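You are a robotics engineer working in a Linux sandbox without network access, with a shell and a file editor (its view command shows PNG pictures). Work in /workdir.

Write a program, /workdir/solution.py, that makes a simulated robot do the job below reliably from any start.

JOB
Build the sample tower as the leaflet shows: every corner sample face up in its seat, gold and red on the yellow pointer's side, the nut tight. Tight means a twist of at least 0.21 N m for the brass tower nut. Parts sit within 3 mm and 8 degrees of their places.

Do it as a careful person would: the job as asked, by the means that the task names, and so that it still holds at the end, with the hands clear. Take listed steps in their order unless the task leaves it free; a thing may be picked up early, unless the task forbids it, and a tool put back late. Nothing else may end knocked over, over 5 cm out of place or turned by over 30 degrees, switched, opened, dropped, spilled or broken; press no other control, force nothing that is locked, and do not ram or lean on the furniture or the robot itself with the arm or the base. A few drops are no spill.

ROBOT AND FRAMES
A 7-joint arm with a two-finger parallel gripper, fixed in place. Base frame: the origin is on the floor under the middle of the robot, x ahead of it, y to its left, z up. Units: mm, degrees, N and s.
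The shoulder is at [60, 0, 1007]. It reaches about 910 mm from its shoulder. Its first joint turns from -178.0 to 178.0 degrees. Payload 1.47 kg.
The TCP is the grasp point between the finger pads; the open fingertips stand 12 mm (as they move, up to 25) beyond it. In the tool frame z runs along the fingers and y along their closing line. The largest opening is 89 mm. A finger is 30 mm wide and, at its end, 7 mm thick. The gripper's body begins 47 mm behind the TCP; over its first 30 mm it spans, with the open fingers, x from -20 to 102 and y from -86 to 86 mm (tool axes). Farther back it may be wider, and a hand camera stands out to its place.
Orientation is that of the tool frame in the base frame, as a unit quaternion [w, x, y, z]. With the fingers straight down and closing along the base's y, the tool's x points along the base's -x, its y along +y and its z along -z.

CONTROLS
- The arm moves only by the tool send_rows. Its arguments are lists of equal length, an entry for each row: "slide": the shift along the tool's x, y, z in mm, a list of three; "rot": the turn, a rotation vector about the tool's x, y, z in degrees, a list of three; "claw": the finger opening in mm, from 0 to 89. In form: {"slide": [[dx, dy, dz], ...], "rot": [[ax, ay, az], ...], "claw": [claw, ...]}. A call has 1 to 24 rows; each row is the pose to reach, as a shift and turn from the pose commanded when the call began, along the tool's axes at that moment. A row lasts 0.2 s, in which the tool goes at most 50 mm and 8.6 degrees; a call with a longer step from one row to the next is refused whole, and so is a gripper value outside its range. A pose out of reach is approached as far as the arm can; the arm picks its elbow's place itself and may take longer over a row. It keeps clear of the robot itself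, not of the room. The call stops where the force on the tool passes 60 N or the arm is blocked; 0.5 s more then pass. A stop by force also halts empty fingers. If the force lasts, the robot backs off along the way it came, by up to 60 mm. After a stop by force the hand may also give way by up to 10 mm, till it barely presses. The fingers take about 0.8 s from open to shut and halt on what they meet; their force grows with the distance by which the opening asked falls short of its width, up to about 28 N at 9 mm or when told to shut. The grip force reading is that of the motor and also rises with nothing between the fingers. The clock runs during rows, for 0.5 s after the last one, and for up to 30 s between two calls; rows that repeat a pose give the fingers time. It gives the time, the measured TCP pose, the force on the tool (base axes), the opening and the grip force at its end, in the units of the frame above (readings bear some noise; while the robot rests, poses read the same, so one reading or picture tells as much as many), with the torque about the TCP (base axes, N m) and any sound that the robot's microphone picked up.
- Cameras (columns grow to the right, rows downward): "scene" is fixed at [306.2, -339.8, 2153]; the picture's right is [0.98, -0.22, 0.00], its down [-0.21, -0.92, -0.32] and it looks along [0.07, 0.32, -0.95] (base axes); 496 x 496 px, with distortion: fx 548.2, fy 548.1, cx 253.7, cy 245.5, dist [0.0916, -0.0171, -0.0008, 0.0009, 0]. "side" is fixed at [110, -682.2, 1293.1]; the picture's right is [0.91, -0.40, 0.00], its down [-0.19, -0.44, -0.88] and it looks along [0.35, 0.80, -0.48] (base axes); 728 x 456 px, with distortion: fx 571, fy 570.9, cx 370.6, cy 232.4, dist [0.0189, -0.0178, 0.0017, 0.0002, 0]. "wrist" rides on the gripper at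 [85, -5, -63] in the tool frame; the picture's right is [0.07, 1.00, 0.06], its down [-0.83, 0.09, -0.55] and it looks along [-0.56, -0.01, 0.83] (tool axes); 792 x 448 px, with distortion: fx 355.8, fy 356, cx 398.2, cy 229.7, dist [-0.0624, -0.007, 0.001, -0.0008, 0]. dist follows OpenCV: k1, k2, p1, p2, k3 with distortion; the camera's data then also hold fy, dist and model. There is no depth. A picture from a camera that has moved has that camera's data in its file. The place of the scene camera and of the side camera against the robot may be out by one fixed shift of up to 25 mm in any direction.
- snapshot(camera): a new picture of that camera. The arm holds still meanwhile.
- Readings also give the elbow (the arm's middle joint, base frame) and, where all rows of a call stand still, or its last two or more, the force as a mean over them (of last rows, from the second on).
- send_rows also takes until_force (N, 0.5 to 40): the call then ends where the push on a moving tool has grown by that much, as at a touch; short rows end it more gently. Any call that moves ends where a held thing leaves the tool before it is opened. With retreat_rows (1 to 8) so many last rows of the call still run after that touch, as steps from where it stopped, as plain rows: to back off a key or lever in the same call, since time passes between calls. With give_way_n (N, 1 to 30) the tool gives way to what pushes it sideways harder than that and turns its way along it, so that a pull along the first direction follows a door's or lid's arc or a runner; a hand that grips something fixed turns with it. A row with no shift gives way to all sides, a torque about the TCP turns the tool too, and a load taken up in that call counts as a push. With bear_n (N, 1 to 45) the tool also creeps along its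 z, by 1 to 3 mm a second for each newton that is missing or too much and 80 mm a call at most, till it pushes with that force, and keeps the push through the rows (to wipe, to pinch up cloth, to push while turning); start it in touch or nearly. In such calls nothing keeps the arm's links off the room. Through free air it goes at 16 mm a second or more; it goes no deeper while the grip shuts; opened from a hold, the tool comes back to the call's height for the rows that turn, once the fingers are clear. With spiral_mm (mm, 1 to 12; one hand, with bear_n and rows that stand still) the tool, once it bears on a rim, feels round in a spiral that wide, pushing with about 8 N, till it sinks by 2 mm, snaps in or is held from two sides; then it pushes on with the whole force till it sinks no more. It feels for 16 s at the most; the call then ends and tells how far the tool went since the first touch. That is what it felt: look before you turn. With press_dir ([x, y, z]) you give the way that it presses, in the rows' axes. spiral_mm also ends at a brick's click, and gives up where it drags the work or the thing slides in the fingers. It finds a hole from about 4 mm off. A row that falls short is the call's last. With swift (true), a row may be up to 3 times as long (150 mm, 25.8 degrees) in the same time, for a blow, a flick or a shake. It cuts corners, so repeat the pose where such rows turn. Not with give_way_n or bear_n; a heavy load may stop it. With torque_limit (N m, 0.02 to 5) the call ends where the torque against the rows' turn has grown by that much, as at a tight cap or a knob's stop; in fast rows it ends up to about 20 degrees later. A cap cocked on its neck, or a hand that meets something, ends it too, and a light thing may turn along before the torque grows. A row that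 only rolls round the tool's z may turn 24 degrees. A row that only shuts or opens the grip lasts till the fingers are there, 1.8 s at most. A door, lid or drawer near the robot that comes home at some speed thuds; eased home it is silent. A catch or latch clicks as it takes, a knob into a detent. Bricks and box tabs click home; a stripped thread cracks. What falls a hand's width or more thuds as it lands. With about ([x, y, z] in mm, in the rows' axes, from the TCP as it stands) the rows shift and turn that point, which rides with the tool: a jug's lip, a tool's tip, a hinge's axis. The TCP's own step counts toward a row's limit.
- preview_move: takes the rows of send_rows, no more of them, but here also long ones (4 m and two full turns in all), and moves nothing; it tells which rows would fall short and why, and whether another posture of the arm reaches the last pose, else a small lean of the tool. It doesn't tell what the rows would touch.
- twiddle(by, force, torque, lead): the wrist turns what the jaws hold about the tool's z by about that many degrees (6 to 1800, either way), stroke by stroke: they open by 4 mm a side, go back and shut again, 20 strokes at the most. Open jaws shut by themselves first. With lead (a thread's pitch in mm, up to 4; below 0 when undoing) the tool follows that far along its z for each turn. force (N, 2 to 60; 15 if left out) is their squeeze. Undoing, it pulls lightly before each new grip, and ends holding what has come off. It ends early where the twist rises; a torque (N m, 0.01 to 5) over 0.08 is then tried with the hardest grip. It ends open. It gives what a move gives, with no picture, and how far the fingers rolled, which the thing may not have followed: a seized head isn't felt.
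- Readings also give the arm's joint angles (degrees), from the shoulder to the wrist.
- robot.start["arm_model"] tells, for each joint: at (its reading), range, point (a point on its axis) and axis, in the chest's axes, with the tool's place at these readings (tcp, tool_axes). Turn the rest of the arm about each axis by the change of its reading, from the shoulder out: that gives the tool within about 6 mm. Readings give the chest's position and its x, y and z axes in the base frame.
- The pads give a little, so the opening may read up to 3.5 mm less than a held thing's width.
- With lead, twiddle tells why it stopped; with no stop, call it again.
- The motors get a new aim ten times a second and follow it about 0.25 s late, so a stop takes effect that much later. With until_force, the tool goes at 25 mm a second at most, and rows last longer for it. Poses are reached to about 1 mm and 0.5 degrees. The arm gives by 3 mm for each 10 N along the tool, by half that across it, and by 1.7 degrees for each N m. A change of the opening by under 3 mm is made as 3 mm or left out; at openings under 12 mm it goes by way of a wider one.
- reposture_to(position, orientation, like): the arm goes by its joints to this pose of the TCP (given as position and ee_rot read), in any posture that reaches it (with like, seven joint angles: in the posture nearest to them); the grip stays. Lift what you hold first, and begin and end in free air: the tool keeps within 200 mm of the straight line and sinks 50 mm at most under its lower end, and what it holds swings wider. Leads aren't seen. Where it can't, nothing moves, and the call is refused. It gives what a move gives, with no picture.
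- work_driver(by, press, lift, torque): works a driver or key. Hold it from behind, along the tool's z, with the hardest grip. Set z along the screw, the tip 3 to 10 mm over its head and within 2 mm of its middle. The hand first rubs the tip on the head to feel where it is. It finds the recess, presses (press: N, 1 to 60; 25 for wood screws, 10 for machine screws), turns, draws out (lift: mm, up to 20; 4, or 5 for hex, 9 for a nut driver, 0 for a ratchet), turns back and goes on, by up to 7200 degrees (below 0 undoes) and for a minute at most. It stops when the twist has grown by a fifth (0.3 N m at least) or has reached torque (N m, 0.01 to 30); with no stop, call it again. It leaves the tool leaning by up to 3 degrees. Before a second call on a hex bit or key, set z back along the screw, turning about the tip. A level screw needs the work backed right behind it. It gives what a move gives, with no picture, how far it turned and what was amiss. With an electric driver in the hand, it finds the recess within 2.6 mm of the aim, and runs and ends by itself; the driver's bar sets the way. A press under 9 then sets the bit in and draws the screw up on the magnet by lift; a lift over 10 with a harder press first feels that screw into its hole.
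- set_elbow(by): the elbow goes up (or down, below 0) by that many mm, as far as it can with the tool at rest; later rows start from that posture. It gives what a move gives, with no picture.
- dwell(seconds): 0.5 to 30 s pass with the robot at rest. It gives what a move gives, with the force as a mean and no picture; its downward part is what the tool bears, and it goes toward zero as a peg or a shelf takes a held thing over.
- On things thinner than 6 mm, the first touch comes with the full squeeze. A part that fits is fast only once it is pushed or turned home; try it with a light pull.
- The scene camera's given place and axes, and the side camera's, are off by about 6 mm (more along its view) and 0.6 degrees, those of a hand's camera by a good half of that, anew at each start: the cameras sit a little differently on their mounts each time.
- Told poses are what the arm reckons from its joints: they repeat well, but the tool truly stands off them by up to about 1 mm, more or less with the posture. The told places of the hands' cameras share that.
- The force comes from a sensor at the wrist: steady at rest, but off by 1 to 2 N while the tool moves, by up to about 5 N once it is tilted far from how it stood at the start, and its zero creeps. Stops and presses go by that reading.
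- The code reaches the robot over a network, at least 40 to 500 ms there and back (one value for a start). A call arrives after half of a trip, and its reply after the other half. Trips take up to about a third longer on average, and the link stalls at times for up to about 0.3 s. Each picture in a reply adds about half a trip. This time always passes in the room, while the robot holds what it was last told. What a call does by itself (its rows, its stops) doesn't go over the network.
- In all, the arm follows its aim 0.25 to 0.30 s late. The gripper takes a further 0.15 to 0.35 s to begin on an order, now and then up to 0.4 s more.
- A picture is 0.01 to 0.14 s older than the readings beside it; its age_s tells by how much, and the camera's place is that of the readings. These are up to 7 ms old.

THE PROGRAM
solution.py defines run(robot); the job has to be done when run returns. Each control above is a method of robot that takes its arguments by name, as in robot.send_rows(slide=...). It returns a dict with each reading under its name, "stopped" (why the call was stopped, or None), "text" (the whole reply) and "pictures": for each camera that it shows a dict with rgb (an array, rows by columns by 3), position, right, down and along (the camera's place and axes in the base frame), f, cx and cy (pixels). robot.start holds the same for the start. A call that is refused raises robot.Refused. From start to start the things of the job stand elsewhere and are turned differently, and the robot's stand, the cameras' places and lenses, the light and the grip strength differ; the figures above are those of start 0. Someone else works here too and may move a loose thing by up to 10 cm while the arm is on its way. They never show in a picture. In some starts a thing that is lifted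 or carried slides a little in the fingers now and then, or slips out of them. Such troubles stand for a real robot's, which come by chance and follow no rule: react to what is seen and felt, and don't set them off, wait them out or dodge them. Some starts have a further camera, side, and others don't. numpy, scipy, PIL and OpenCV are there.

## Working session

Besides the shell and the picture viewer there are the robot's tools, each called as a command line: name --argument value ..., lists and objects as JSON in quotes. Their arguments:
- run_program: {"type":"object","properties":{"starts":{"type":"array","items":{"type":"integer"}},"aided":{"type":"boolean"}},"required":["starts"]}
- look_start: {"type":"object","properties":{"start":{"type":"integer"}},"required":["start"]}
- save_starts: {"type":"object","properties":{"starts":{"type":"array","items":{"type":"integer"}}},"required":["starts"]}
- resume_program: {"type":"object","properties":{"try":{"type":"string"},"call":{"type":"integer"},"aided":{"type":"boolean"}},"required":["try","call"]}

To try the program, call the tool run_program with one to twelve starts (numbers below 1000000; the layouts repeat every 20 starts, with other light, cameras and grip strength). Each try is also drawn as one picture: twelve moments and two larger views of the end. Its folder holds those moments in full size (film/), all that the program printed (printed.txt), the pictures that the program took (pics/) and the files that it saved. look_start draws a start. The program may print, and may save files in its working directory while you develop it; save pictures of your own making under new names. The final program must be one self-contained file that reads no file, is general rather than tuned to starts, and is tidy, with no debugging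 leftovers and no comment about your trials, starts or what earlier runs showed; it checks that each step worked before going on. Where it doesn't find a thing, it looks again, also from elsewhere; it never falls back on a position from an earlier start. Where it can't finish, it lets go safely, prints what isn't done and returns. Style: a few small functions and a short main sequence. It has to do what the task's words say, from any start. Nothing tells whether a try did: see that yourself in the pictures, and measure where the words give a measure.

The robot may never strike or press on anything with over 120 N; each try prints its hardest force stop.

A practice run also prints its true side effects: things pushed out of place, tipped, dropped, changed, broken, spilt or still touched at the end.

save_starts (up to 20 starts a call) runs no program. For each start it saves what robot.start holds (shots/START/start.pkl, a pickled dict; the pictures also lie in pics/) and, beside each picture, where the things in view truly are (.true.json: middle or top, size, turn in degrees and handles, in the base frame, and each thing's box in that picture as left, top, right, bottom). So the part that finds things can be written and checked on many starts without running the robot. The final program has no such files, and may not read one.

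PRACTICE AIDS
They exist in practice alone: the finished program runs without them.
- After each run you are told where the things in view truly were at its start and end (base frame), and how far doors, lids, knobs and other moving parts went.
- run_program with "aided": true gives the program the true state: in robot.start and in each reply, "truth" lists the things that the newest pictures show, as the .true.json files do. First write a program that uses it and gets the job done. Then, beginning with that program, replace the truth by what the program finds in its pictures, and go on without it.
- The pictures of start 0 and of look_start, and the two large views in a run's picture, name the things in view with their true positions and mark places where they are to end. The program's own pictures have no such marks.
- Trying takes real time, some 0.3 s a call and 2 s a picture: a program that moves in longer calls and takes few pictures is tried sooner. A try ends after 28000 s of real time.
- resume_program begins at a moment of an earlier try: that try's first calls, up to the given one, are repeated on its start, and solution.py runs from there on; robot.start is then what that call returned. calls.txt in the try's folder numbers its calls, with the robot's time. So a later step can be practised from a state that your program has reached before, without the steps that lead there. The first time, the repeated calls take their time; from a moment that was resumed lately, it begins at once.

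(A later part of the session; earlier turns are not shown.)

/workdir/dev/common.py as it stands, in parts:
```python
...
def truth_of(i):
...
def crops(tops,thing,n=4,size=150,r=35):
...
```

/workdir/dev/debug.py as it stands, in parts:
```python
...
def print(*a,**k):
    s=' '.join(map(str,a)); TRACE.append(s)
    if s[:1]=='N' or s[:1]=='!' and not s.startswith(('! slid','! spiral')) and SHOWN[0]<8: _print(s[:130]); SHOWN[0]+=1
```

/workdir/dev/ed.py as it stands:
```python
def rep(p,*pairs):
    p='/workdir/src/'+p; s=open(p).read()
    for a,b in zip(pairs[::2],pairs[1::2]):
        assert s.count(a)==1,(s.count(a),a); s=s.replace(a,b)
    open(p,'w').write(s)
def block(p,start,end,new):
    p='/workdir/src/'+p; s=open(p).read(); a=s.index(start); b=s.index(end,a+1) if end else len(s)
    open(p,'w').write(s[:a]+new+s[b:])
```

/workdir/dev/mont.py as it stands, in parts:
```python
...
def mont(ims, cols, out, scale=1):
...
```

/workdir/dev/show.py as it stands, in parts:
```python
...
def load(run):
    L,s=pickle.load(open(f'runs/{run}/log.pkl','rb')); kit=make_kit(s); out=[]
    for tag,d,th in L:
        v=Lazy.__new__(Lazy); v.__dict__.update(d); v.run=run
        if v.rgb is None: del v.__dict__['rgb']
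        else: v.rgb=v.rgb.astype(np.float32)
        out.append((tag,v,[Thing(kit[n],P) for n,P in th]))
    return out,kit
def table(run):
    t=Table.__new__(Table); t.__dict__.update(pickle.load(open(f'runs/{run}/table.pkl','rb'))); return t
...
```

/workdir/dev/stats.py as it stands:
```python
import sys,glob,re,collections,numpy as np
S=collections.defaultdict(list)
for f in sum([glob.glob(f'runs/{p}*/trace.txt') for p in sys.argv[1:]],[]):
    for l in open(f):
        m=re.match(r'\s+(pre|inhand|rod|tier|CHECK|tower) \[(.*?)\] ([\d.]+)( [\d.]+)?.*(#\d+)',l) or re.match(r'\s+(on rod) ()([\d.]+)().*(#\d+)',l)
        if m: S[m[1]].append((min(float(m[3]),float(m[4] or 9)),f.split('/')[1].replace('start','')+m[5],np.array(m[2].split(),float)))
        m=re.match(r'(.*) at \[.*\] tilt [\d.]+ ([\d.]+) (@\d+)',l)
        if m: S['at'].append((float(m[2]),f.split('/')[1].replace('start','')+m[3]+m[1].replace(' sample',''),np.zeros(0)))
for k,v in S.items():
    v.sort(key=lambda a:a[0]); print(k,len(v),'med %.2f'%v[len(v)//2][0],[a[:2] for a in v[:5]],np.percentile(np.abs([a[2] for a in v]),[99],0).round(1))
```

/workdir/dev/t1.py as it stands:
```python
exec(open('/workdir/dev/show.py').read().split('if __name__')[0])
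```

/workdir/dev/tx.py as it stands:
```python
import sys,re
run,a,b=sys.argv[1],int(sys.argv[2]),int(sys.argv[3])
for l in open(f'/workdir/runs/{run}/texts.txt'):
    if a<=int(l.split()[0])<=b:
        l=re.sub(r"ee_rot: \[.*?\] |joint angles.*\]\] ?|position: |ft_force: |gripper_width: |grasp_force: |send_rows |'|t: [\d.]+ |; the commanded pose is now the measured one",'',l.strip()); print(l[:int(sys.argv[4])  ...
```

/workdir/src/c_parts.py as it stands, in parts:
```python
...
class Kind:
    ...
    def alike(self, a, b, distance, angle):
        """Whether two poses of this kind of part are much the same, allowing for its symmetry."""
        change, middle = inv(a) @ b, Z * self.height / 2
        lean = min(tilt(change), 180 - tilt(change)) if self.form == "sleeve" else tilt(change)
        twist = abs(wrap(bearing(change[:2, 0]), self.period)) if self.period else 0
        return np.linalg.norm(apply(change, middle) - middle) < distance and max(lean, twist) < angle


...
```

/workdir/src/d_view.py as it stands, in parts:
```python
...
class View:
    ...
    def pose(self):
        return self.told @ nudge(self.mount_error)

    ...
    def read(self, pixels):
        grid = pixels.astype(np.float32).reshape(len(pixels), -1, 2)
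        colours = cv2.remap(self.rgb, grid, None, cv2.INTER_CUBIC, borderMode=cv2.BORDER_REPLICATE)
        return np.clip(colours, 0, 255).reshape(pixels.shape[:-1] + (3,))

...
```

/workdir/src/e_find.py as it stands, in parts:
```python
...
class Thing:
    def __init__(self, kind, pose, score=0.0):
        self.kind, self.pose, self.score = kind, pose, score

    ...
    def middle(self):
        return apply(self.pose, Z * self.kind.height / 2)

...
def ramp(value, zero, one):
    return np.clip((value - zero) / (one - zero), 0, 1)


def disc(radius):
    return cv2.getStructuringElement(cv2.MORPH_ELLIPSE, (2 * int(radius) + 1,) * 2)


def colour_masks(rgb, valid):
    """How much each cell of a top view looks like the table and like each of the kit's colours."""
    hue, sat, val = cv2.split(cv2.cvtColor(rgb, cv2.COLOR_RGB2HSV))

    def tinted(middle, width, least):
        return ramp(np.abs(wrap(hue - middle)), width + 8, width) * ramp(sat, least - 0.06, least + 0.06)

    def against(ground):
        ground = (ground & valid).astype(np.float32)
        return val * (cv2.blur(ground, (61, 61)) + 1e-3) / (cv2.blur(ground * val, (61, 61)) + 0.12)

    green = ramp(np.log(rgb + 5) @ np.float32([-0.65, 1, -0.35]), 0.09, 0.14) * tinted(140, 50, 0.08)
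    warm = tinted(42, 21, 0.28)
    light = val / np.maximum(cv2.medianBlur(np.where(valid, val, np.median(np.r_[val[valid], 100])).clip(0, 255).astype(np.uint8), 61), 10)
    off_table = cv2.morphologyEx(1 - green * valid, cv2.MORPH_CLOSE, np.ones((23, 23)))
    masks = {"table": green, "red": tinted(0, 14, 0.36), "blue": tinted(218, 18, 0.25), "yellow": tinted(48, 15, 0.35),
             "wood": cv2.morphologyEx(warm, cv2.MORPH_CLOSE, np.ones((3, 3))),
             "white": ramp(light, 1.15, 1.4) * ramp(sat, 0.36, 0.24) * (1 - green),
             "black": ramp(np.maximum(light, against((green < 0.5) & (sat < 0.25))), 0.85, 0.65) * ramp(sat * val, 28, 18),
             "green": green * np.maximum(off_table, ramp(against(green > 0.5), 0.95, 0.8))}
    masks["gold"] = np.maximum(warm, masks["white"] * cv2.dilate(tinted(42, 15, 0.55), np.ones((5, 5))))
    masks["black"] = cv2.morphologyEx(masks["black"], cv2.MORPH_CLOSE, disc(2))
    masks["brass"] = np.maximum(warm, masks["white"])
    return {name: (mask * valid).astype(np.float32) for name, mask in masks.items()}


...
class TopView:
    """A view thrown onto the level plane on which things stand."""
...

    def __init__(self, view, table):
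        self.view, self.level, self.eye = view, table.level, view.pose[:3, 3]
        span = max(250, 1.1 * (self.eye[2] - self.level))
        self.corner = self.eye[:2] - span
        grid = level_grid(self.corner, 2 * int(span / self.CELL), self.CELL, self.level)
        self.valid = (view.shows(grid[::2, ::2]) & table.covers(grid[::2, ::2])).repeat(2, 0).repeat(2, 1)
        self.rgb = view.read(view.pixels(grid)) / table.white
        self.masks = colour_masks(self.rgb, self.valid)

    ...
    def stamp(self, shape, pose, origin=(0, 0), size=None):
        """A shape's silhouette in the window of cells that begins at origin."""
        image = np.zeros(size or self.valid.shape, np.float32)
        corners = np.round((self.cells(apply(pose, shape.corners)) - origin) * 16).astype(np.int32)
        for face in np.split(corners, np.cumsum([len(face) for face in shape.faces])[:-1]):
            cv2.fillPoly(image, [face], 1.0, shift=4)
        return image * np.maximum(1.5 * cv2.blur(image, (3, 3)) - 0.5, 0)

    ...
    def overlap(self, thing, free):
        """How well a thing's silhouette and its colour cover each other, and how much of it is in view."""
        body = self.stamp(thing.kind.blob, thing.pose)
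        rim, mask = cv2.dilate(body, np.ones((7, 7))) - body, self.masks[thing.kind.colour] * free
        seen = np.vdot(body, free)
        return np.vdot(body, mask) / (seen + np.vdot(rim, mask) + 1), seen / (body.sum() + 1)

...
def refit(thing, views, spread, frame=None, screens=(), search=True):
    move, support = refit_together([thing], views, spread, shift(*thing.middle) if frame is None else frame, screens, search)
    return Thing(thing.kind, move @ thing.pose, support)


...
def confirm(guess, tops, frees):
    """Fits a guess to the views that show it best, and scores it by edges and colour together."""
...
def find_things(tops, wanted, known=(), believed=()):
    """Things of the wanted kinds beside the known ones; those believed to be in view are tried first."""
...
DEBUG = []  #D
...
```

```bash
cd /workdir
cat > dev/t4.py <<'E'
exec(open('/workdir/dev/t1.py').read())
def hs(top,m):
    h=cv2.cvtColor(top.rgb,cv2.COLOR_RGB2HSV)[(m>.9)&top.valid]; return h
for run in ['016_start1']+['017_start%d'%i for i in (2,3,4,5,14,15,16,17)]:
    L,kit=load(run); T=table(run); A=collections.defaultdict(list)
    for k,(tag,v,th) in enumerate(L):
        if tag=='inspect' and k<75 or tag=='survey' and k%3==0:
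            top=TopView(v,T)
            for t in th:
                if t.kind.colour in('gold','wood','white','brass'): A[t.kind.colour].append(hs(top,cv2.erode(top.stamp(t.kind.blob,t.pose),disc(1))))
        if run.endswith('15') and k in(168,169):
            top=TopView(v,T); t=[t for t in th if t.kind.colour=='gold'][0]; A['back'].append(hs(top,cv2.erode(top.stamp(t.kind.blob,t.pose),disc(1))))
    print(run[4:],*[f"{c} h{np.percentile(np.vstack(a)[:,0],[10,50,90]).round().astype(int)} s{np.percentile(np.vstack(a)[:,1],[10,50,90])}" for c,a in sorted(A.items()) if c!='brass'])
E
python3 dev/t4.py
```

```text
start1 gold h[43 45 50] s[0.44 0.72 0.82] white h[ 33  41 218] s[0.03 0.09 0.12] wood h[36 38 40] s[0.4  0.44 0.5 ]
start2 gold h[38 40 46] s[0.55 0.76 0.84] white h[29 34 41] s[0.07 0.09 0.13] wood h[33 35 37] s[0.37 0.4  0.44]
start3 gold h[38 42 48] s[0.39 0.63 0.87] white h[28 38 48] s[0.09 0.18 0.26] wood h[36 38 39] s[0.42 0.46 0.51]
start4 gold h[36 38 42] s[0.55 0.72 0.81] white h[23 29 35] s[0.08 0.1  0.13] wood h[31 33 35] s[0.36 0.38 0.43]
start5 gold h[40 42 49] s[0.43 0.71 0.82] white h[32 35 40] s[0.04 0.09 0.11] wood h[37 39 40] s[0.39 0.42 0.46]
start14 gold h[36 38 42] s[0.51 0.67 0.82] white h[22 27 31] s[0.07 0.09 0.13] wood h[32 34 35] s[0.36 0.4  0.44]
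start15 back h[34 36 38] s[0.4  0.48 0.57] gold h[39 41 48] s[0.58 0.79 0.9 ] white h[30 34 39] s[0.1  0.13 0.17] wood h[35 37 38] s[0.39 0.42 0.47]
start16 gold h[42 44 50] s[0.48 0.75 0.85] white h[34 38 45] s[0.08 0.11 0.15] wood h[35 37 39] s[0.38 0.41 0.45]
start17 gold h[40 43 48] s[0.52 0.75 0.86] white h[26 33 42] s[0.04 0.09 0.13] wood h[33 35 37] s[0.42 0.46 0.5 ]
```

```bash
cd /workdir; python3 - <<'E'
exec(open('/workdir/dev/t1.py').read())
run='017_start3'; L,kit=load(run); T=table(run); tops=[TopView(v,T) for t,v,_ in L if t=='survey']
tr,s=truth_of(3); P=[P for n,P,_ in tr if n=='large white sample'][0]; th=Thing(kit['large white sample'],P)
fr=[t.valid.astype(np.float32) for t in tops]
print([np.round(t.overlap(th,f),2) for t,f in zip(tops,fr)], confirm(th,tops,fr).score)
rows=crops(tops,th,4,160)
known=[t for t in L[8][2] if t.kind.form=='tier']
S=find_things(tops[::-1],[k for k in kit.values() if k.form=='sample'],known)
print([(c.kind.name,c.middle.round(),round(float(c.score),2)) for c in DEBUG if c.kind.colour=='white'])
run='017_start4'; L,kit=load(run); T=table(run); th=[t for t in L[135][2] if t.kind.name=='sleeve'][0]
tops=[TopView(L[k][1],T) for k in (133,134,135,136)]; rows+=crops(tops,th,4,160)
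print([(np.round(t.overlap(th,t.valid.astype(np.float32)),2),round(refit(th,[t.view],(1,1,1,0,0,2)).score,2)) for t in tops])
run='017_start5'; L,kit=load(run); T=table(run); ks=[k for k,l in enumerate(L) if l[0]=='inspect'][-6:-2]; th=[t for t in L[ks[-1]][2] if t.kind.name=='header'][0]
tops=[TopView(L[k][1],T) for k in ks[2:]]; rows+=crops(tops,th,2,160)
print([(np.round(t.overlap(th,t.valid.astype(np.float32)),2),round(refit(th,[t.view],(1,1,1,0,0,2)).score,2)) for t in tops])
run='017_start15'; L,kit=load(run); T=table(run); th=[t for t in L[168][2] if t.kind.colour=='gold'][0]
tops=[TopView(L[k][1],T) for k in (168,169)]; rows+=crops(tops,th,2,160)
mont(rows,8,'v/a.png')
E
```

```text
[array([0., 0.], dtype=float32), array([0., 0.], dtype=float32), array([0., 0.], dtype=float32), array([0., 0.], dtype=float32), array([0.74, 0.63], dtype=float32), array([0.  , 0.01], dtype=float32), array([0.75, 1.  ], dtype=float32), array([0.68, 0.45], dtype=float32)] 0.779584633181779
[('large white sample', array([ 760., -510.,  757.]), 0.65), ('medium white sample', array([ 752., -506.,  761.]), 0.68), ('small white sample', array([ 746., -511.,  762.]), 0.58), ('medium white sample', array([ 803., -507.,  759.]), 0.39), ('small white sample', array([ 801., -497.,  763.]), 0.52), ('small white sample', array([ 768., -554.,  756.]), 0.45), ('small white sample', array([ 380., -333.,  762.]), 0.91), ('medium white sample', array([ 551., -305.,  762.]), 0.74), ('large white sample', array([348., -84., 765.]), 0.76), ('medium white sample', array([351., -87., 763.]), 0.71), ('small white sample', array([344., -97., 760.]), 0.51), ('large white sample', array([806.,  66., 758.]), 0.52), ('medium white sample', array([798.,  64., 756.]), 0.54), ('small white sample', array([829., 104.,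 761.]), 0.31), ('large white sample', array([ 768., -501.,  757.]), 0.62), ('medium white sample', array([ 760., -497.,  760.]), 0.65), ('large white sample', array([ 800., -524.,  754.]), 0.41), ('medium white sample', array([ 774., -552.,  757.]), 0.42), ('medium white sample', array([ 808., -518.,  755.]), 0.41), ('large white sample', array([347., -84., 764.]), 0.72), ('medium white sample', array([351., -88., 763.]), 0.77), ('large white sample', array([911.,  23., 763.]), 0.36), ('medium white sample', array([910.,  17., 760.]), 0.43), ('large white sample', array([811.,  85., 758.]), 0.41), ('medium white sample', array([801.,  74., 758.]), 0.49), ('large white sample', array([838.,  96., 757.]), 0.31), ('medium white sample', array([831.,  74., 753.]), 0.31), ('large white sample', array([919.,  75., 751.]), 0.22), ('medium white sample', array([916.,  94., 758.]), 0.19), ('large white sample', array([989., 325., 762.]), 0.33), ('medium white sample', array([987., 311., 755.]), 0.31), ('large white sample', array([1016.,   85.,  764.]), 0.36), ('medium white sample', array([1024.,   79.,  760.]), 0.48), ('large white sample', array([808.,  78., 761.]), 0.53), ('large white sample', array([1048.,  214.,  765.]), 0.44), ('medium white sample', array([872.,  48., 765.]), 0.33), ('medium white sample', array([1038.,  199.,  762.]), 0.39), ('large white sample', array([1025.,  331.,  768.]), 0.42), ('medium white sample', array([1009.,  284.,  771.]), 0.3), ('medium white sample', array([946., 384., 751.]), 0.32), ('large white sample', array([893., 300., 756.]), 0.49), ('medium white sample', array([887., 305., 756.]), 0.51), ('large white sample', array([806.,  66., 757.]), 0.59), ('medium white sample', array([798.,  62., 757.]), 0.59), ('large white sample', array([929.,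  -6., 759.]), 0.22), ('medium white sample', array([951., 225., 759.]), 0.19), ('large white sample', array([1004., -130.,  760.]), 0.26), ('medium white sample', array([ 993., -125.,  757.]), 0.22), ('large white sample', array([936., 405., 761.]), 0.48), ('medium white sample', array([936., 412., 759.]), 0.45), ('large white sample', array([805.,  64., 758.]), 0.52), ('large white sample', array([1068.,   71.,  755.]), 0.55), ('medium white sample', array([1016.,  310.,  759.]), 0.47), ('medium white sample', array([1060.,   78.,  761.]), 0.53), ('large white sample', array([1049.,  229.,  767.]), 0.4), ('medium white sample', array([1041.,  226.,  762.]), 0.43), ('large white sample', array([806.,  66., 758.]), 0.58), ('large white sample', array([809., 125., 768.]), 0.35), ('medium white sample', array([809., 135., 769.]), 0.34), ('large white sample', array([819., 101., 757.]), 0.48), ('medium white sample', array([806.,  95., 762.]), 0.41), ('large white sample', array([866., 262., 765.]), 0.39), ('medium white sample', array([857., 258., 760.]), 0.38), ('medium white sample', array([925., 407., 756.]), 0.51), ('large white sample', array([802., 674., 750.]), 0.37), ('medium white sample', array([803., 665., 753.]), 0.32)]
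[(array([0.51, 0.99], dtype=float32), np.float64(0.78)), (array([0.44, 0.99], dtype=float32), np.float64(0.71)), (array([0.48, 0.99], dtype=float32), np.float64(0.88)), (array([0.65, 0.99], dtype=float32), np.float64(0.85))]
[(array([0.37, 1.  ], dtype=float32), np.float64(0.84)), (array([0.52, 1.  ], dtype=float32), np.float64(0.95))]
```

View /workdir/v/a.png

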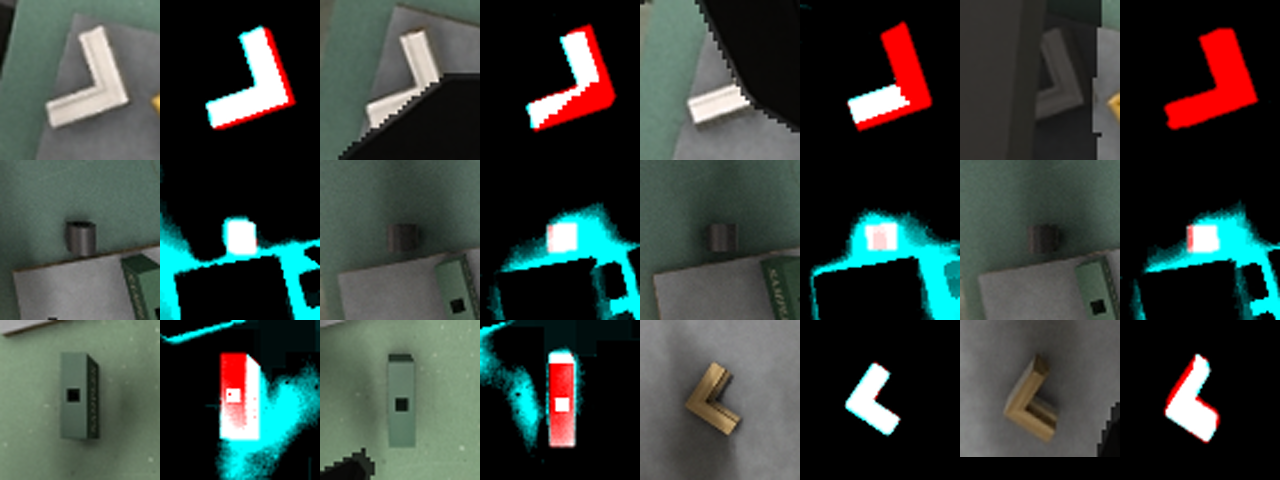

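```bash
cd /workdir; python3 - <<'E'
exec(open('dev/ed.py').read())
rep('e_find.py','''    masks["gold"] = np.maximum(warm, masks["white"] * cv2.dilate(tinted(42, 15, 0.55), np.ones((5, 5))))
    masks["black"] = cv2.morphologyEx(masks["black"], cv2.MORPH_CLOSE, disc(2))
''','''    rich = cv2.morphologyEx(tinted(44, 12, 0.62), cv2.MORPH_CLOSE, disc(2))
    masks["gold"] = np.maximum(rich, ramp(light, 1.15, 1.4) * ramp(sat, 0.42, 0.34) * cv2.dilate(rich, disc(2)))
    masks["black"] = cv2.morphologyEx(masks["black"] * (1 - 0.7 * green), cv2.MORPH_CLOSE, disc(2))
''','''    def __init__(self, view, table):
        self.view, self.level, self.eye = view, table.level, view.pose[:3, 3]''','''    def __init__(self, view, table, level=None):
        self.view, self.level, self.eye = view, level or table.level, view.pose[:3, 3]''')
E
cat > dev/t4.py <<'E'
exec(open('/workdir/dev/t1.py').read())
q=lambda a:np.percentile(a,[0,10,50]).round(2)
for run in ['016_start1']+['017_start%d'%i for i in (2,3,4,5,14,15,16,17)]:
    L,kit=load(run); T=table(run); A=collections.defaultdict(list)
    for k,(tag,v,th) in enumerate(L):
        if tag=='inspect' and k<100 or tag=='survey' or tag=='check' and th[0].kind.form=='sample' or run.endswith('15') and k in(168,169) or run.endswith('t4') and k in(135,136):
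            top=TopView(v,T,th[0].pose[2,3] if tag=='check' else None)
            for t in th:
                if t.kind.colour in('gold','black') or tag=='check' and t.kind.colour=='white':
                    o,s=top.overlap(t,top.valid.astype(np.float32))
                    if s>.9: A[tag[:3]+t.kind.colour[0]+('X' if k>100 and tag=='inspect' else '')].append(o)
    print(run[4:],*[f"{c}{q(a)}" for c,a in sorted(A.items())])
E
python3 dev/t4.py
```

```text
start1 cheg[0.6  0.61 0.65] chew[0.63 0.66 0.78] insb[0.68 0.76 0.8 ] insg[0.11 0.71 0.82] surb[0.43 0.55 0.82] surg[0.03 0.17 0.63]
start2 cheg[0.74 0.74 0.74] chew[0.9 0.9 0.9] insb[0.47 0.58 0.66] insg[0.76 0.82 0.87] surb[0.56 0.71 0.77] surg[0.12 0.25 0.64]
start3 insb[0.74 0.75 0.86] surb[0.66 0.7  0.85] surg[0.61 0.63 0.7 ]
start4 cheg[0.65 0.66 0.7 ] chew[0.8  0.8  0.83] insb[0.41 0.59 0.77] insbX[0.57 0.58 0.62] insg[0.72 0.75 0.85] surb[0.7  0.72 0.78] surg[0.38 0.51 0.7 ]
start5 cheg[0.61 0.62 0.66] chew[0.65 0.67 0.72] insb[0.62 0.65 0.8 ] insg[0.   0.64 0.83] surb[0.73 0.75 0.84] surg[0.34 0.36 0.59]
start14 cheg[0.71 0.71 0.73] chew[0.69 0.7  0.77] insb[0.52 0.65 0.79] insg[0.64 0.7  0.8 ] surb[0.66 0.66 0.73] surg[0.32 0.36 0.5 ]
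start15 cheg[0.64 0.66 0.71] chew[0.76 0.77 0.79] insb[0.62 0.77 0.88] insg[0.77 0.81 0.87] insgX[0.05 0.05 0.05] surb[0.78 0.81 0.85] surg[0.54 0.63 0.78]
start16 cheg[0.69 0.7  0.76] chew[0.38 0.39 0.43] insb[0.62 0.67 0.85] insg[0.19 0.72 0.86] surb[0.76 0.82 0.87] surg[0.13 0.26 0.71]
start17 cheg[0.73 0.73 0.73] chew[0.62 0.65 0.77] insb[0.43 0.64 0.79] insg[0.75 0.79 0.87] surb[0.45 0.66 0.82] surg[0.56 0.64 0.75]
```

```bash
cd /workdir; cat > dev/t5.py <<'E'
exec(open('/workdir/dev/t1.py').read())
A=collections.defaultdict(list)
for run in ['016_start1']+['017_start%d'%i for i in (2,4,5,14,15,16,17)]:
    L,kit=load(run); tower=[]; prev=None
    for k,(tag,v,th) in enumerate(L):
        if tag=='tower': foot=th[0]
        if tag=='check':
            t=th[0]; views=[L[k-2][1],L[k-1][1]]
            if prev:
                a=refit(t,prev,(1.5,1.5,2,2,2,2),screens=[foot]+tower); b=refit(t,views,(1.5,1.5,2,2,2,2),screens=[foot]+tower)
                A[t.kind.form].append((a.score,t.kind.alike(t.pose,a.pose,2.5,4.5),b.score))
            tower.append(t); prev=views
for f,a in A.items():
    a=np.array(a); print(f,len(a),'absent',np.sort(a[:,0])[-5:],'absent&alike',np.sort(a[:,0]*a[:,1])[-5:],'present',np.sort(a[:,2])[:5])
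E
python3 dev/t5.py; python3 dev/show.py 017_start2 81n 82n 83c
```

```text
tier 21 absent [0.46 0.46 0.47 0.49 0.52] absent&alike [0.27 0.28 0.28 0.36 0.47] present [0.82 0.83 0.83 0.83 0.85]
sample 80 absent [0.69 0.69 0.72 0.73 0.74] absent&alike [0.   0.   0.49 0.54 0.6 ] present [0.58 0.7  0.71 0.74 0.76]
sleeve 14 absent [0.44 0.45 0.46 0.47 0.54] absent&alike [0.41 0.44 0.45 0.47 0.54] present [0.79 0.82 0.85 0.88 0.88]
header 5 absent [0.32 0.38 0.4  0.41 0.44] absent&alike [0.   0.   0.32 0.38 0.41] present [0.78 0.81 0.86 0.9  0.91]
nut 5 absent [0.3  0.39 0.41 0.42 0.49] absent&alike [0. 0. 0. 0. 0.] present [0.78 0.85 0.86 0.88 0.91]
```

View /workdir/v/a.png

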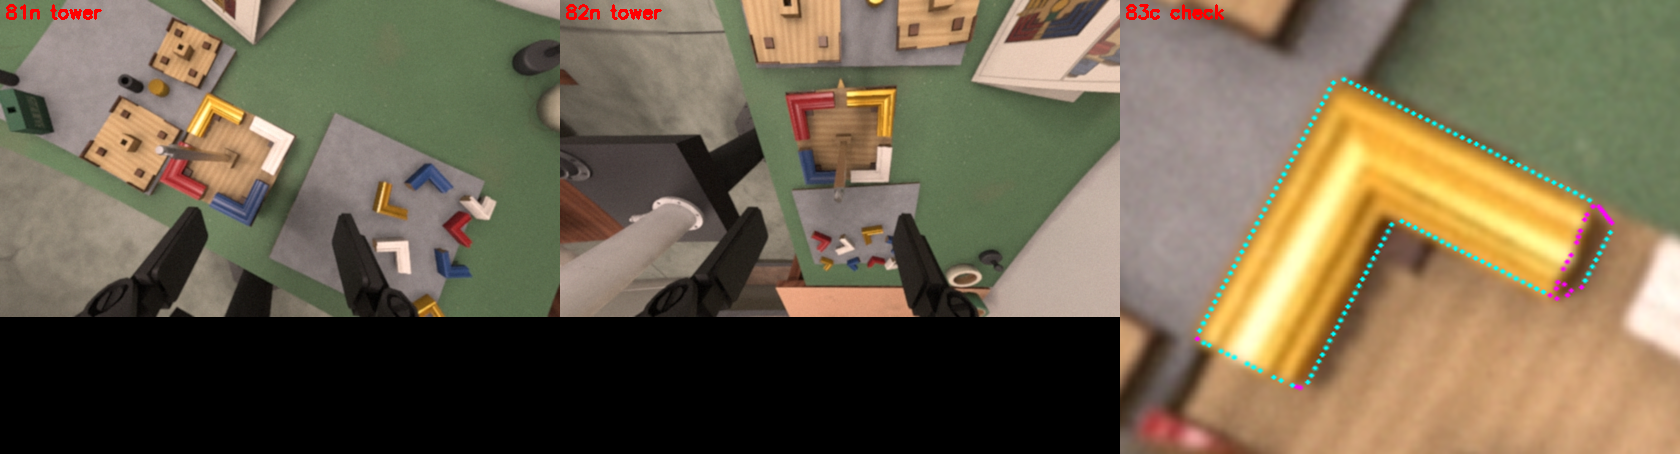

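```bash
cd /workdir && wc -l src/*.py && cat dev/build.sh
```

```text
   83 src/a_geom.py
   80 src/b_shape.py
   74 src/c_parts.py
  163 src/d_view.py
  337 src/e_find.py
  130 src/f_arm.py
  108 src/g_plan.py
  199 src/h_bench.py
  304 src/i_task.py
 1478 total
#!/bin/bash
# usage: build.sh [final | extra.py]
cd /workdir
if [ "$1" = final ]; then cat src/*.py | grep -v '#D$' > solution.py; else cat src/*.py dev/debug.py $1 > solution.py; fi
python3 -c "import ast;ast.parse(open('solution.py').read())"
```

```bash
cd /workdir && cat src/a_geom.py src/b_shape.py src/c_parts.py
```

```text
"""Builds the sample tower: three rounds of sleeve, tier and four corner samples, then header and nut.

Units are mm, degrees and N. A pose is a 4x4 matrix in the robot's base frame.
"""
import collections
import itertools

import cv2
import numpy as np
from scipy import ndimage, optimize
from scipy.spatial import cKDTree

X, Y, Z = np.eye(3)
FINGERS_DOWN = np.diag([1.0, -1.0, -1.0, 1.0])


class Trouble(Exception):
    """A step did not work out."""


# ---------------------------------------------------------------- poses

def wrap(angle, period=360.0):
    return (angle + period / 2) % period - period / 2


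def unit(v):
    return v / np.maximum(np.linalg.norm(v, axis=-1, keepdims=True), 1e-9)


def shift(x=0.0, y=0.0, z=0.0):
    pose = np.eye(4)
    pose[:3, 3] = x, y, z
    return pose


def turn(rotvec):
    pose = np.eye(4)
    pose[:3, :3] = cv2.Rodrigues(np.radians(np.asarray(rotvec, float)))[0]
    return pose


def rotvec(pose):
    return np.degrees(cv2.Rodrigues(np.ascontiguousarray(pose[:3, :3]))[0].ravel())


def nudge(six):
    """A pose from a shift and a rotation vector."""
    return shift(*six[:3]) @ turn(six[3:6])


def inv(pose):
    return np.linalg.inv(pose)


def apply(pose, points):
    return np.asarray(points, float) @ pose[:3, :3].T + pose[:3, 3]


def bearing(v):
    return np.degrees(np.arctan2(v[1], v[0]))


def swing(a, b):
    """The shortest turn that takes direction a to direction b, as a rotation vector."""
    axis = np.cross(a, b)
    return unit(axis) * np.degrees(np.arctan2(np.linalg.norm(axis), np.dot(a, b)))


def tilt(pose):
    return np.degrees(np.arccos(np.clip(pose[2, 2], -1, 1)))


def apart(a, b):
    """Distance and angle between two poses."""
    return np.linalg.norm(a[:3, 3] - b[:3, 3]), np.linalg.norm(rotvec(inv(a) @ b))


def hand_at(point, heading, lean=0.0):
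    """Tool pose, fingers down, its camera on the heading's side; a positive lean lowers the camera."""
    return shift(*point) @ turn(Z * heading) @ turn(Y * lean) @ FINGERS_DOWN


# ---------------------------------------------------------------- shapes

def prism(outline, low, high, hole=False):
    """A loft (rings, hole) that stands on a counter-clockwise outline."""
    return [np.c_[outline, np.full(len(outline), z)] for z in (low, high)], hole


def mitre(profile, corner, length):
    """An L-shaped loft: its outer corner at (corner, corner), its profile as (way in from outside, height)."""
    side, z = corner - np.array(profile)[:, 0], np.array(profile)[:, 1]
    end = np.full(len(z), corner - length)
    return [np.c_[side, end, z], np.c_[side, side, z], np.c_[end, side, z]], False


def rectangle(x0, x1, y0, y1):
    return np.array([(x0, y0), (x1, y0), (x1, y1), (x0, y1)], float)


def square(half):
    return rectangle(-half, half, -half, half)


def circle(radius, count=36):
    angles = np.arange(count) * 2 * np.pi / count
    return radius * np.c_[np.cos(angles), np.sin(angles)]


def loft_edges(rings, hole):
    """The edges of a loft as (start, end, normal of one face, normal of the other)."""
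    ahead = [np.roll(ring, -1, 0) for ring in rings]
    sides = [unit(np.cross(ahead[k] - rings[k], rings[k + 1] - rings[k])) for k in range(len(rings) - 1)]
    last = unit(rings[-1] - rings[-2])
    if hole:
        return [(rings[-1], ahead[-1], last, -last)]
    edges = [(rings[0], ahead[0], sides[0], unit(rings[0] - rings[1])), (rings[-1], ahead[-1], sides[-1], last)]
    return edges + [(rings[k], rings[k + 1], side, np.roll(side, 1, 0)) for k, side in enumerate(sides)]


class Shape:
    """A polyhedral model made of lofts, with points spread along its edges."""

    def __init__(self, lofts, spacing=2.0):
        self.faces = []
        for rings, hole in lofts:
            if not hole:
                self.faces += [rings[0], rings[-1]]
                for a, b in zip(rings, rings[1:]):
                    self.faces += list(np.stack([a, np.roll(a, -1, 0), np.roll(b, -1, 0), b], 1))
        self.corners = np.vstack(self.faces)
        quads = np.array([face for face in self.faces if len(face) == 4])
        self.quad_normals = unit(np.cross(quads[:, 2] - quads[:, 0], quads[:, 3] - quads[:, 1]))
        self.quad_levels = (self.quad_normals * quads[:, 0]).sum(1)
        self.quads = quads
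        edges = np.concatenate([np.stack(e, 1) for loft in lofts for e in loft_edges(*loft)])
        counts = np.maximum(1, np.linalg.norm(edges[:, 1] - edges[:, 0], axis=1) // spacing).astype(int)
        self.share = np.concatenate([(np.arange(n) + 1.0) / (n + 1) for n in counts])
        self.counts = counts
        edges = np.repeat(edges, counts, 0)
        self.points = edges[:, 0] + self.share[:, None] * (edges[:, 1] - edges[:, 0])
        self.tangents = unit(edges[:, 1] - edges[:, 0])
        self.normals = edges[:, 2:]

    def hides(self, eye, points):
        """Which points lie behind this shape, seen from the eye."""
        rays = points - eye
        spokes = self.quads - eye
        sides = rays @ np.cross(spokes, np.roll(spokes, -1, 1)).reshape(-1, 3).T > 0
        within = sides.reshape(len(rays), -1, 4).sum(2) % 4 == 0
        eye_side = np.sign(self.quad_normals @ eye - self.quad_levels)
        return (within & ((points @ self.quad_normals.T - self.quad_levels) * eye_side < -0.1)).any(1)

    def outline(self, eye):
        """Indices of the edge points that show from the eye, and which of them are mere creases."""
        front = (self.normals * (eye - self.points)[:, None]).sum(2) > 0
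        crease = front.all(1) & ((self.normals[:, 0] * self.normals[:, 1]).sum(1) < 0.3)
        shown = np.flatnonzero(crease | (front[:, 0] != front[:, 1]))
        shown = shown[~self.hides(eye, self.points[shown])]
        return shown, crease[shown]


# ---------------------------------------------------------------- the kit (sizes before scaling)

STACK_STEP = 22.8                      # height of a sleeve, and of a tier with its hub
PLATE, FENCE_TOP, HUB = 5.7, 4.6, 12.3
FOOT_RADIUS, FOOT_RIM, FOOT_TOP, ROD_SHOULDER, ROD_TOP = 66.5, 10.0, 16.7, 179.5, 189.8
HEADER_HEIGHT, NUT_HEIGHT, PITCH = 26.5, 14.4, 1.5
SIZES = ("large", "medium", "small")
TIERS = {"large": (81.4, 44.4, 58.45), "medium": (66.2, 36.4, 46.95), "small": (51.9, 28.4, 36.5)}
SAMPLES = {"large": (68.6, 22.6, 17.0), "medium": (55.2, 18.9, 16.0), "small": (41.9, 15.1, 15.1)}
SEAT_TURNS = {"white": 180, "blue": 90, "red": 0, "gold": 270}     # from the corner left of the pointer
STEPS = [name for size in SIZES for name in ["sleeve", f"{size} tier"] + [f"{size} {colour} sample" for colour in SEAT_TURNS]]
STEPS += ["header", "nut"]
OTHER_RESTS = {"sleeve": [(Y * 90, 360)], "header": [(X * 90, 360)]}


def tier_lofts(half, fence_length, block):
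    fence = mitre([(0, 0), (2.6, 0), (2.6, 3.0), (1.8, 4.2), (-0.2, FENCE_TOP)], half, fence_length)[0]
    stop = [np.c_[rectangle(block - 13.25, block - cut, block - 13.25, block - cut), [z] * 4]
            for cut, z in ((0, 0), (0, 2.5), (1.25, FENCE_TOP))]
    seats = [([apply(shift(z=PLATE) @ turn(Z * angle), ring) for ring in rings], False)
             for angle in SEAT_TURNS.values() for rings in (fence, stop)]
    return [prism(square(half), 0, PLATE), prism(square(HUB), PLATE, STACK_STEP),
            prism(square(5.0), 0, STACK_STEP, hole=True)] + seats


def sample_lofts(length, w, h):
    moulding = [(0, 0), (w - 3.8, 0), (w - 3.8, 5.4), (w, 5.4), (w, 0.71 * h), (0.82 * w, 0.86 * h),
                (0.5 * w, 0.83 * h), (0.27 * w, 0.98 * h), (0.1 * w, h), (0, 0.89 * h)]
    return [mitre(moulding, length / 2, length)]


def foot_lofts():
    """The foot, its pointer along x, the square rod and the stud."""
    return [prism(circle(FOOT_RADIUS, 72), 0, FOOT_RIM), prism(np.array([(59, -14.7), (95.5, 0), (59, 14.7)]), 0, 12.3),
            prism(square(4.75), FOOT_TOP, ROD_SHOULDER), prism(circle(3.4, 16), ROD_SHOULDER, ROD_TOP)]


class Kind:
    """A kind of part: its form, colour, size class, and the turn after which it looks the same."""

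    def __init__(self, form, colour, period, lofts, scale, size=None):
        self.form, self.colour, self.period, self.scale, self.size = form, colour, period, scale, size
        self.name = " ".join(word for word in (size, colour if form == "sample" else None, form) if word)
        lofts = [([ring * scale for ring in rings], hole) for rings, hole in lofts]
        self.shape, self.blob = Shape(lofts, 3.0 if form in ("tier", "foot") else 2.0), Shape(lofts[:1])
        self.height = self.shape.corners[:, 2].max()
        self.radius = np.linalg.norm(self.blob.corners[:, :2], axis=1).max()
        self.rests = [(np.eye(4), period)] + [(self.laid(turn(way)), period) for way, period in OTHER_RESTS.get(form, ())]
        self.twins = [np.eye(4)] + [shift(z=self.height) @ turn(X * 180)] * (form in ("sleeve",))

    def laid(self, attitude):
        corners = apply(attitude, self.blob.corners)
        return shift(*-(corners.min(0) + corners.max(0))[:2] / 2, -corners[:, 2].min()) @ attitude

    def alike(self, a, b, distance, angle):
        """Whether two poses of this kind of part are much the same, allowing for its symmetry."""
        change, middle = inv(a) @ b, Z * self.height / 2
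        lean = min(tilt(change), 180 - tilt(change)) if self.form == "sleeve" else tilt(change)
        twist = abs(wrap(bearing(change[:2, 0]), self.period)) if self.period else 0
        return np.linalg.norm(apply(change, middle) - middle) < distance and max(lean, twist) < angle


def make_kit(scale):
    nut = [np.c_[circle(r), [z] * 36] for r, z in ((14.8, 0), (14.8, 12.8), (13.8, NUT_HEIGHT))]
    sleeve = [prism(circle(12.3), 0, STACK_STEP), prism(circle(6.95), 0, STACK_STEP, hole=True)]
    header = [prism(rectangle(-34, 34, -10.35, 10.35), 0, HEADER_HEIGHT), prism(square(5), 0, HEADER_HEIGHT, hole=True)]
    kinds = [Kind("foot", "slate", 0, foot_lofts(), scale), Kind("sleeve", "black", 0, sleeve, scale),
             Kind("header", "green", 180, header, scale), Kind("nut", "brass", 0, [(nut, False)], scale)]
    for size in SIZES:
        kinds.append(Kind("tier", "wood", 90, tier_lofts(*TIERS[size]), scale, size))
        kinds += [Kind("sample", colour, 360, sample_lofts(*SAMPLES[size]), scale, size) for colour in SEAT_TURNS]
    return {kind.name: kind for kind in kinds}
```

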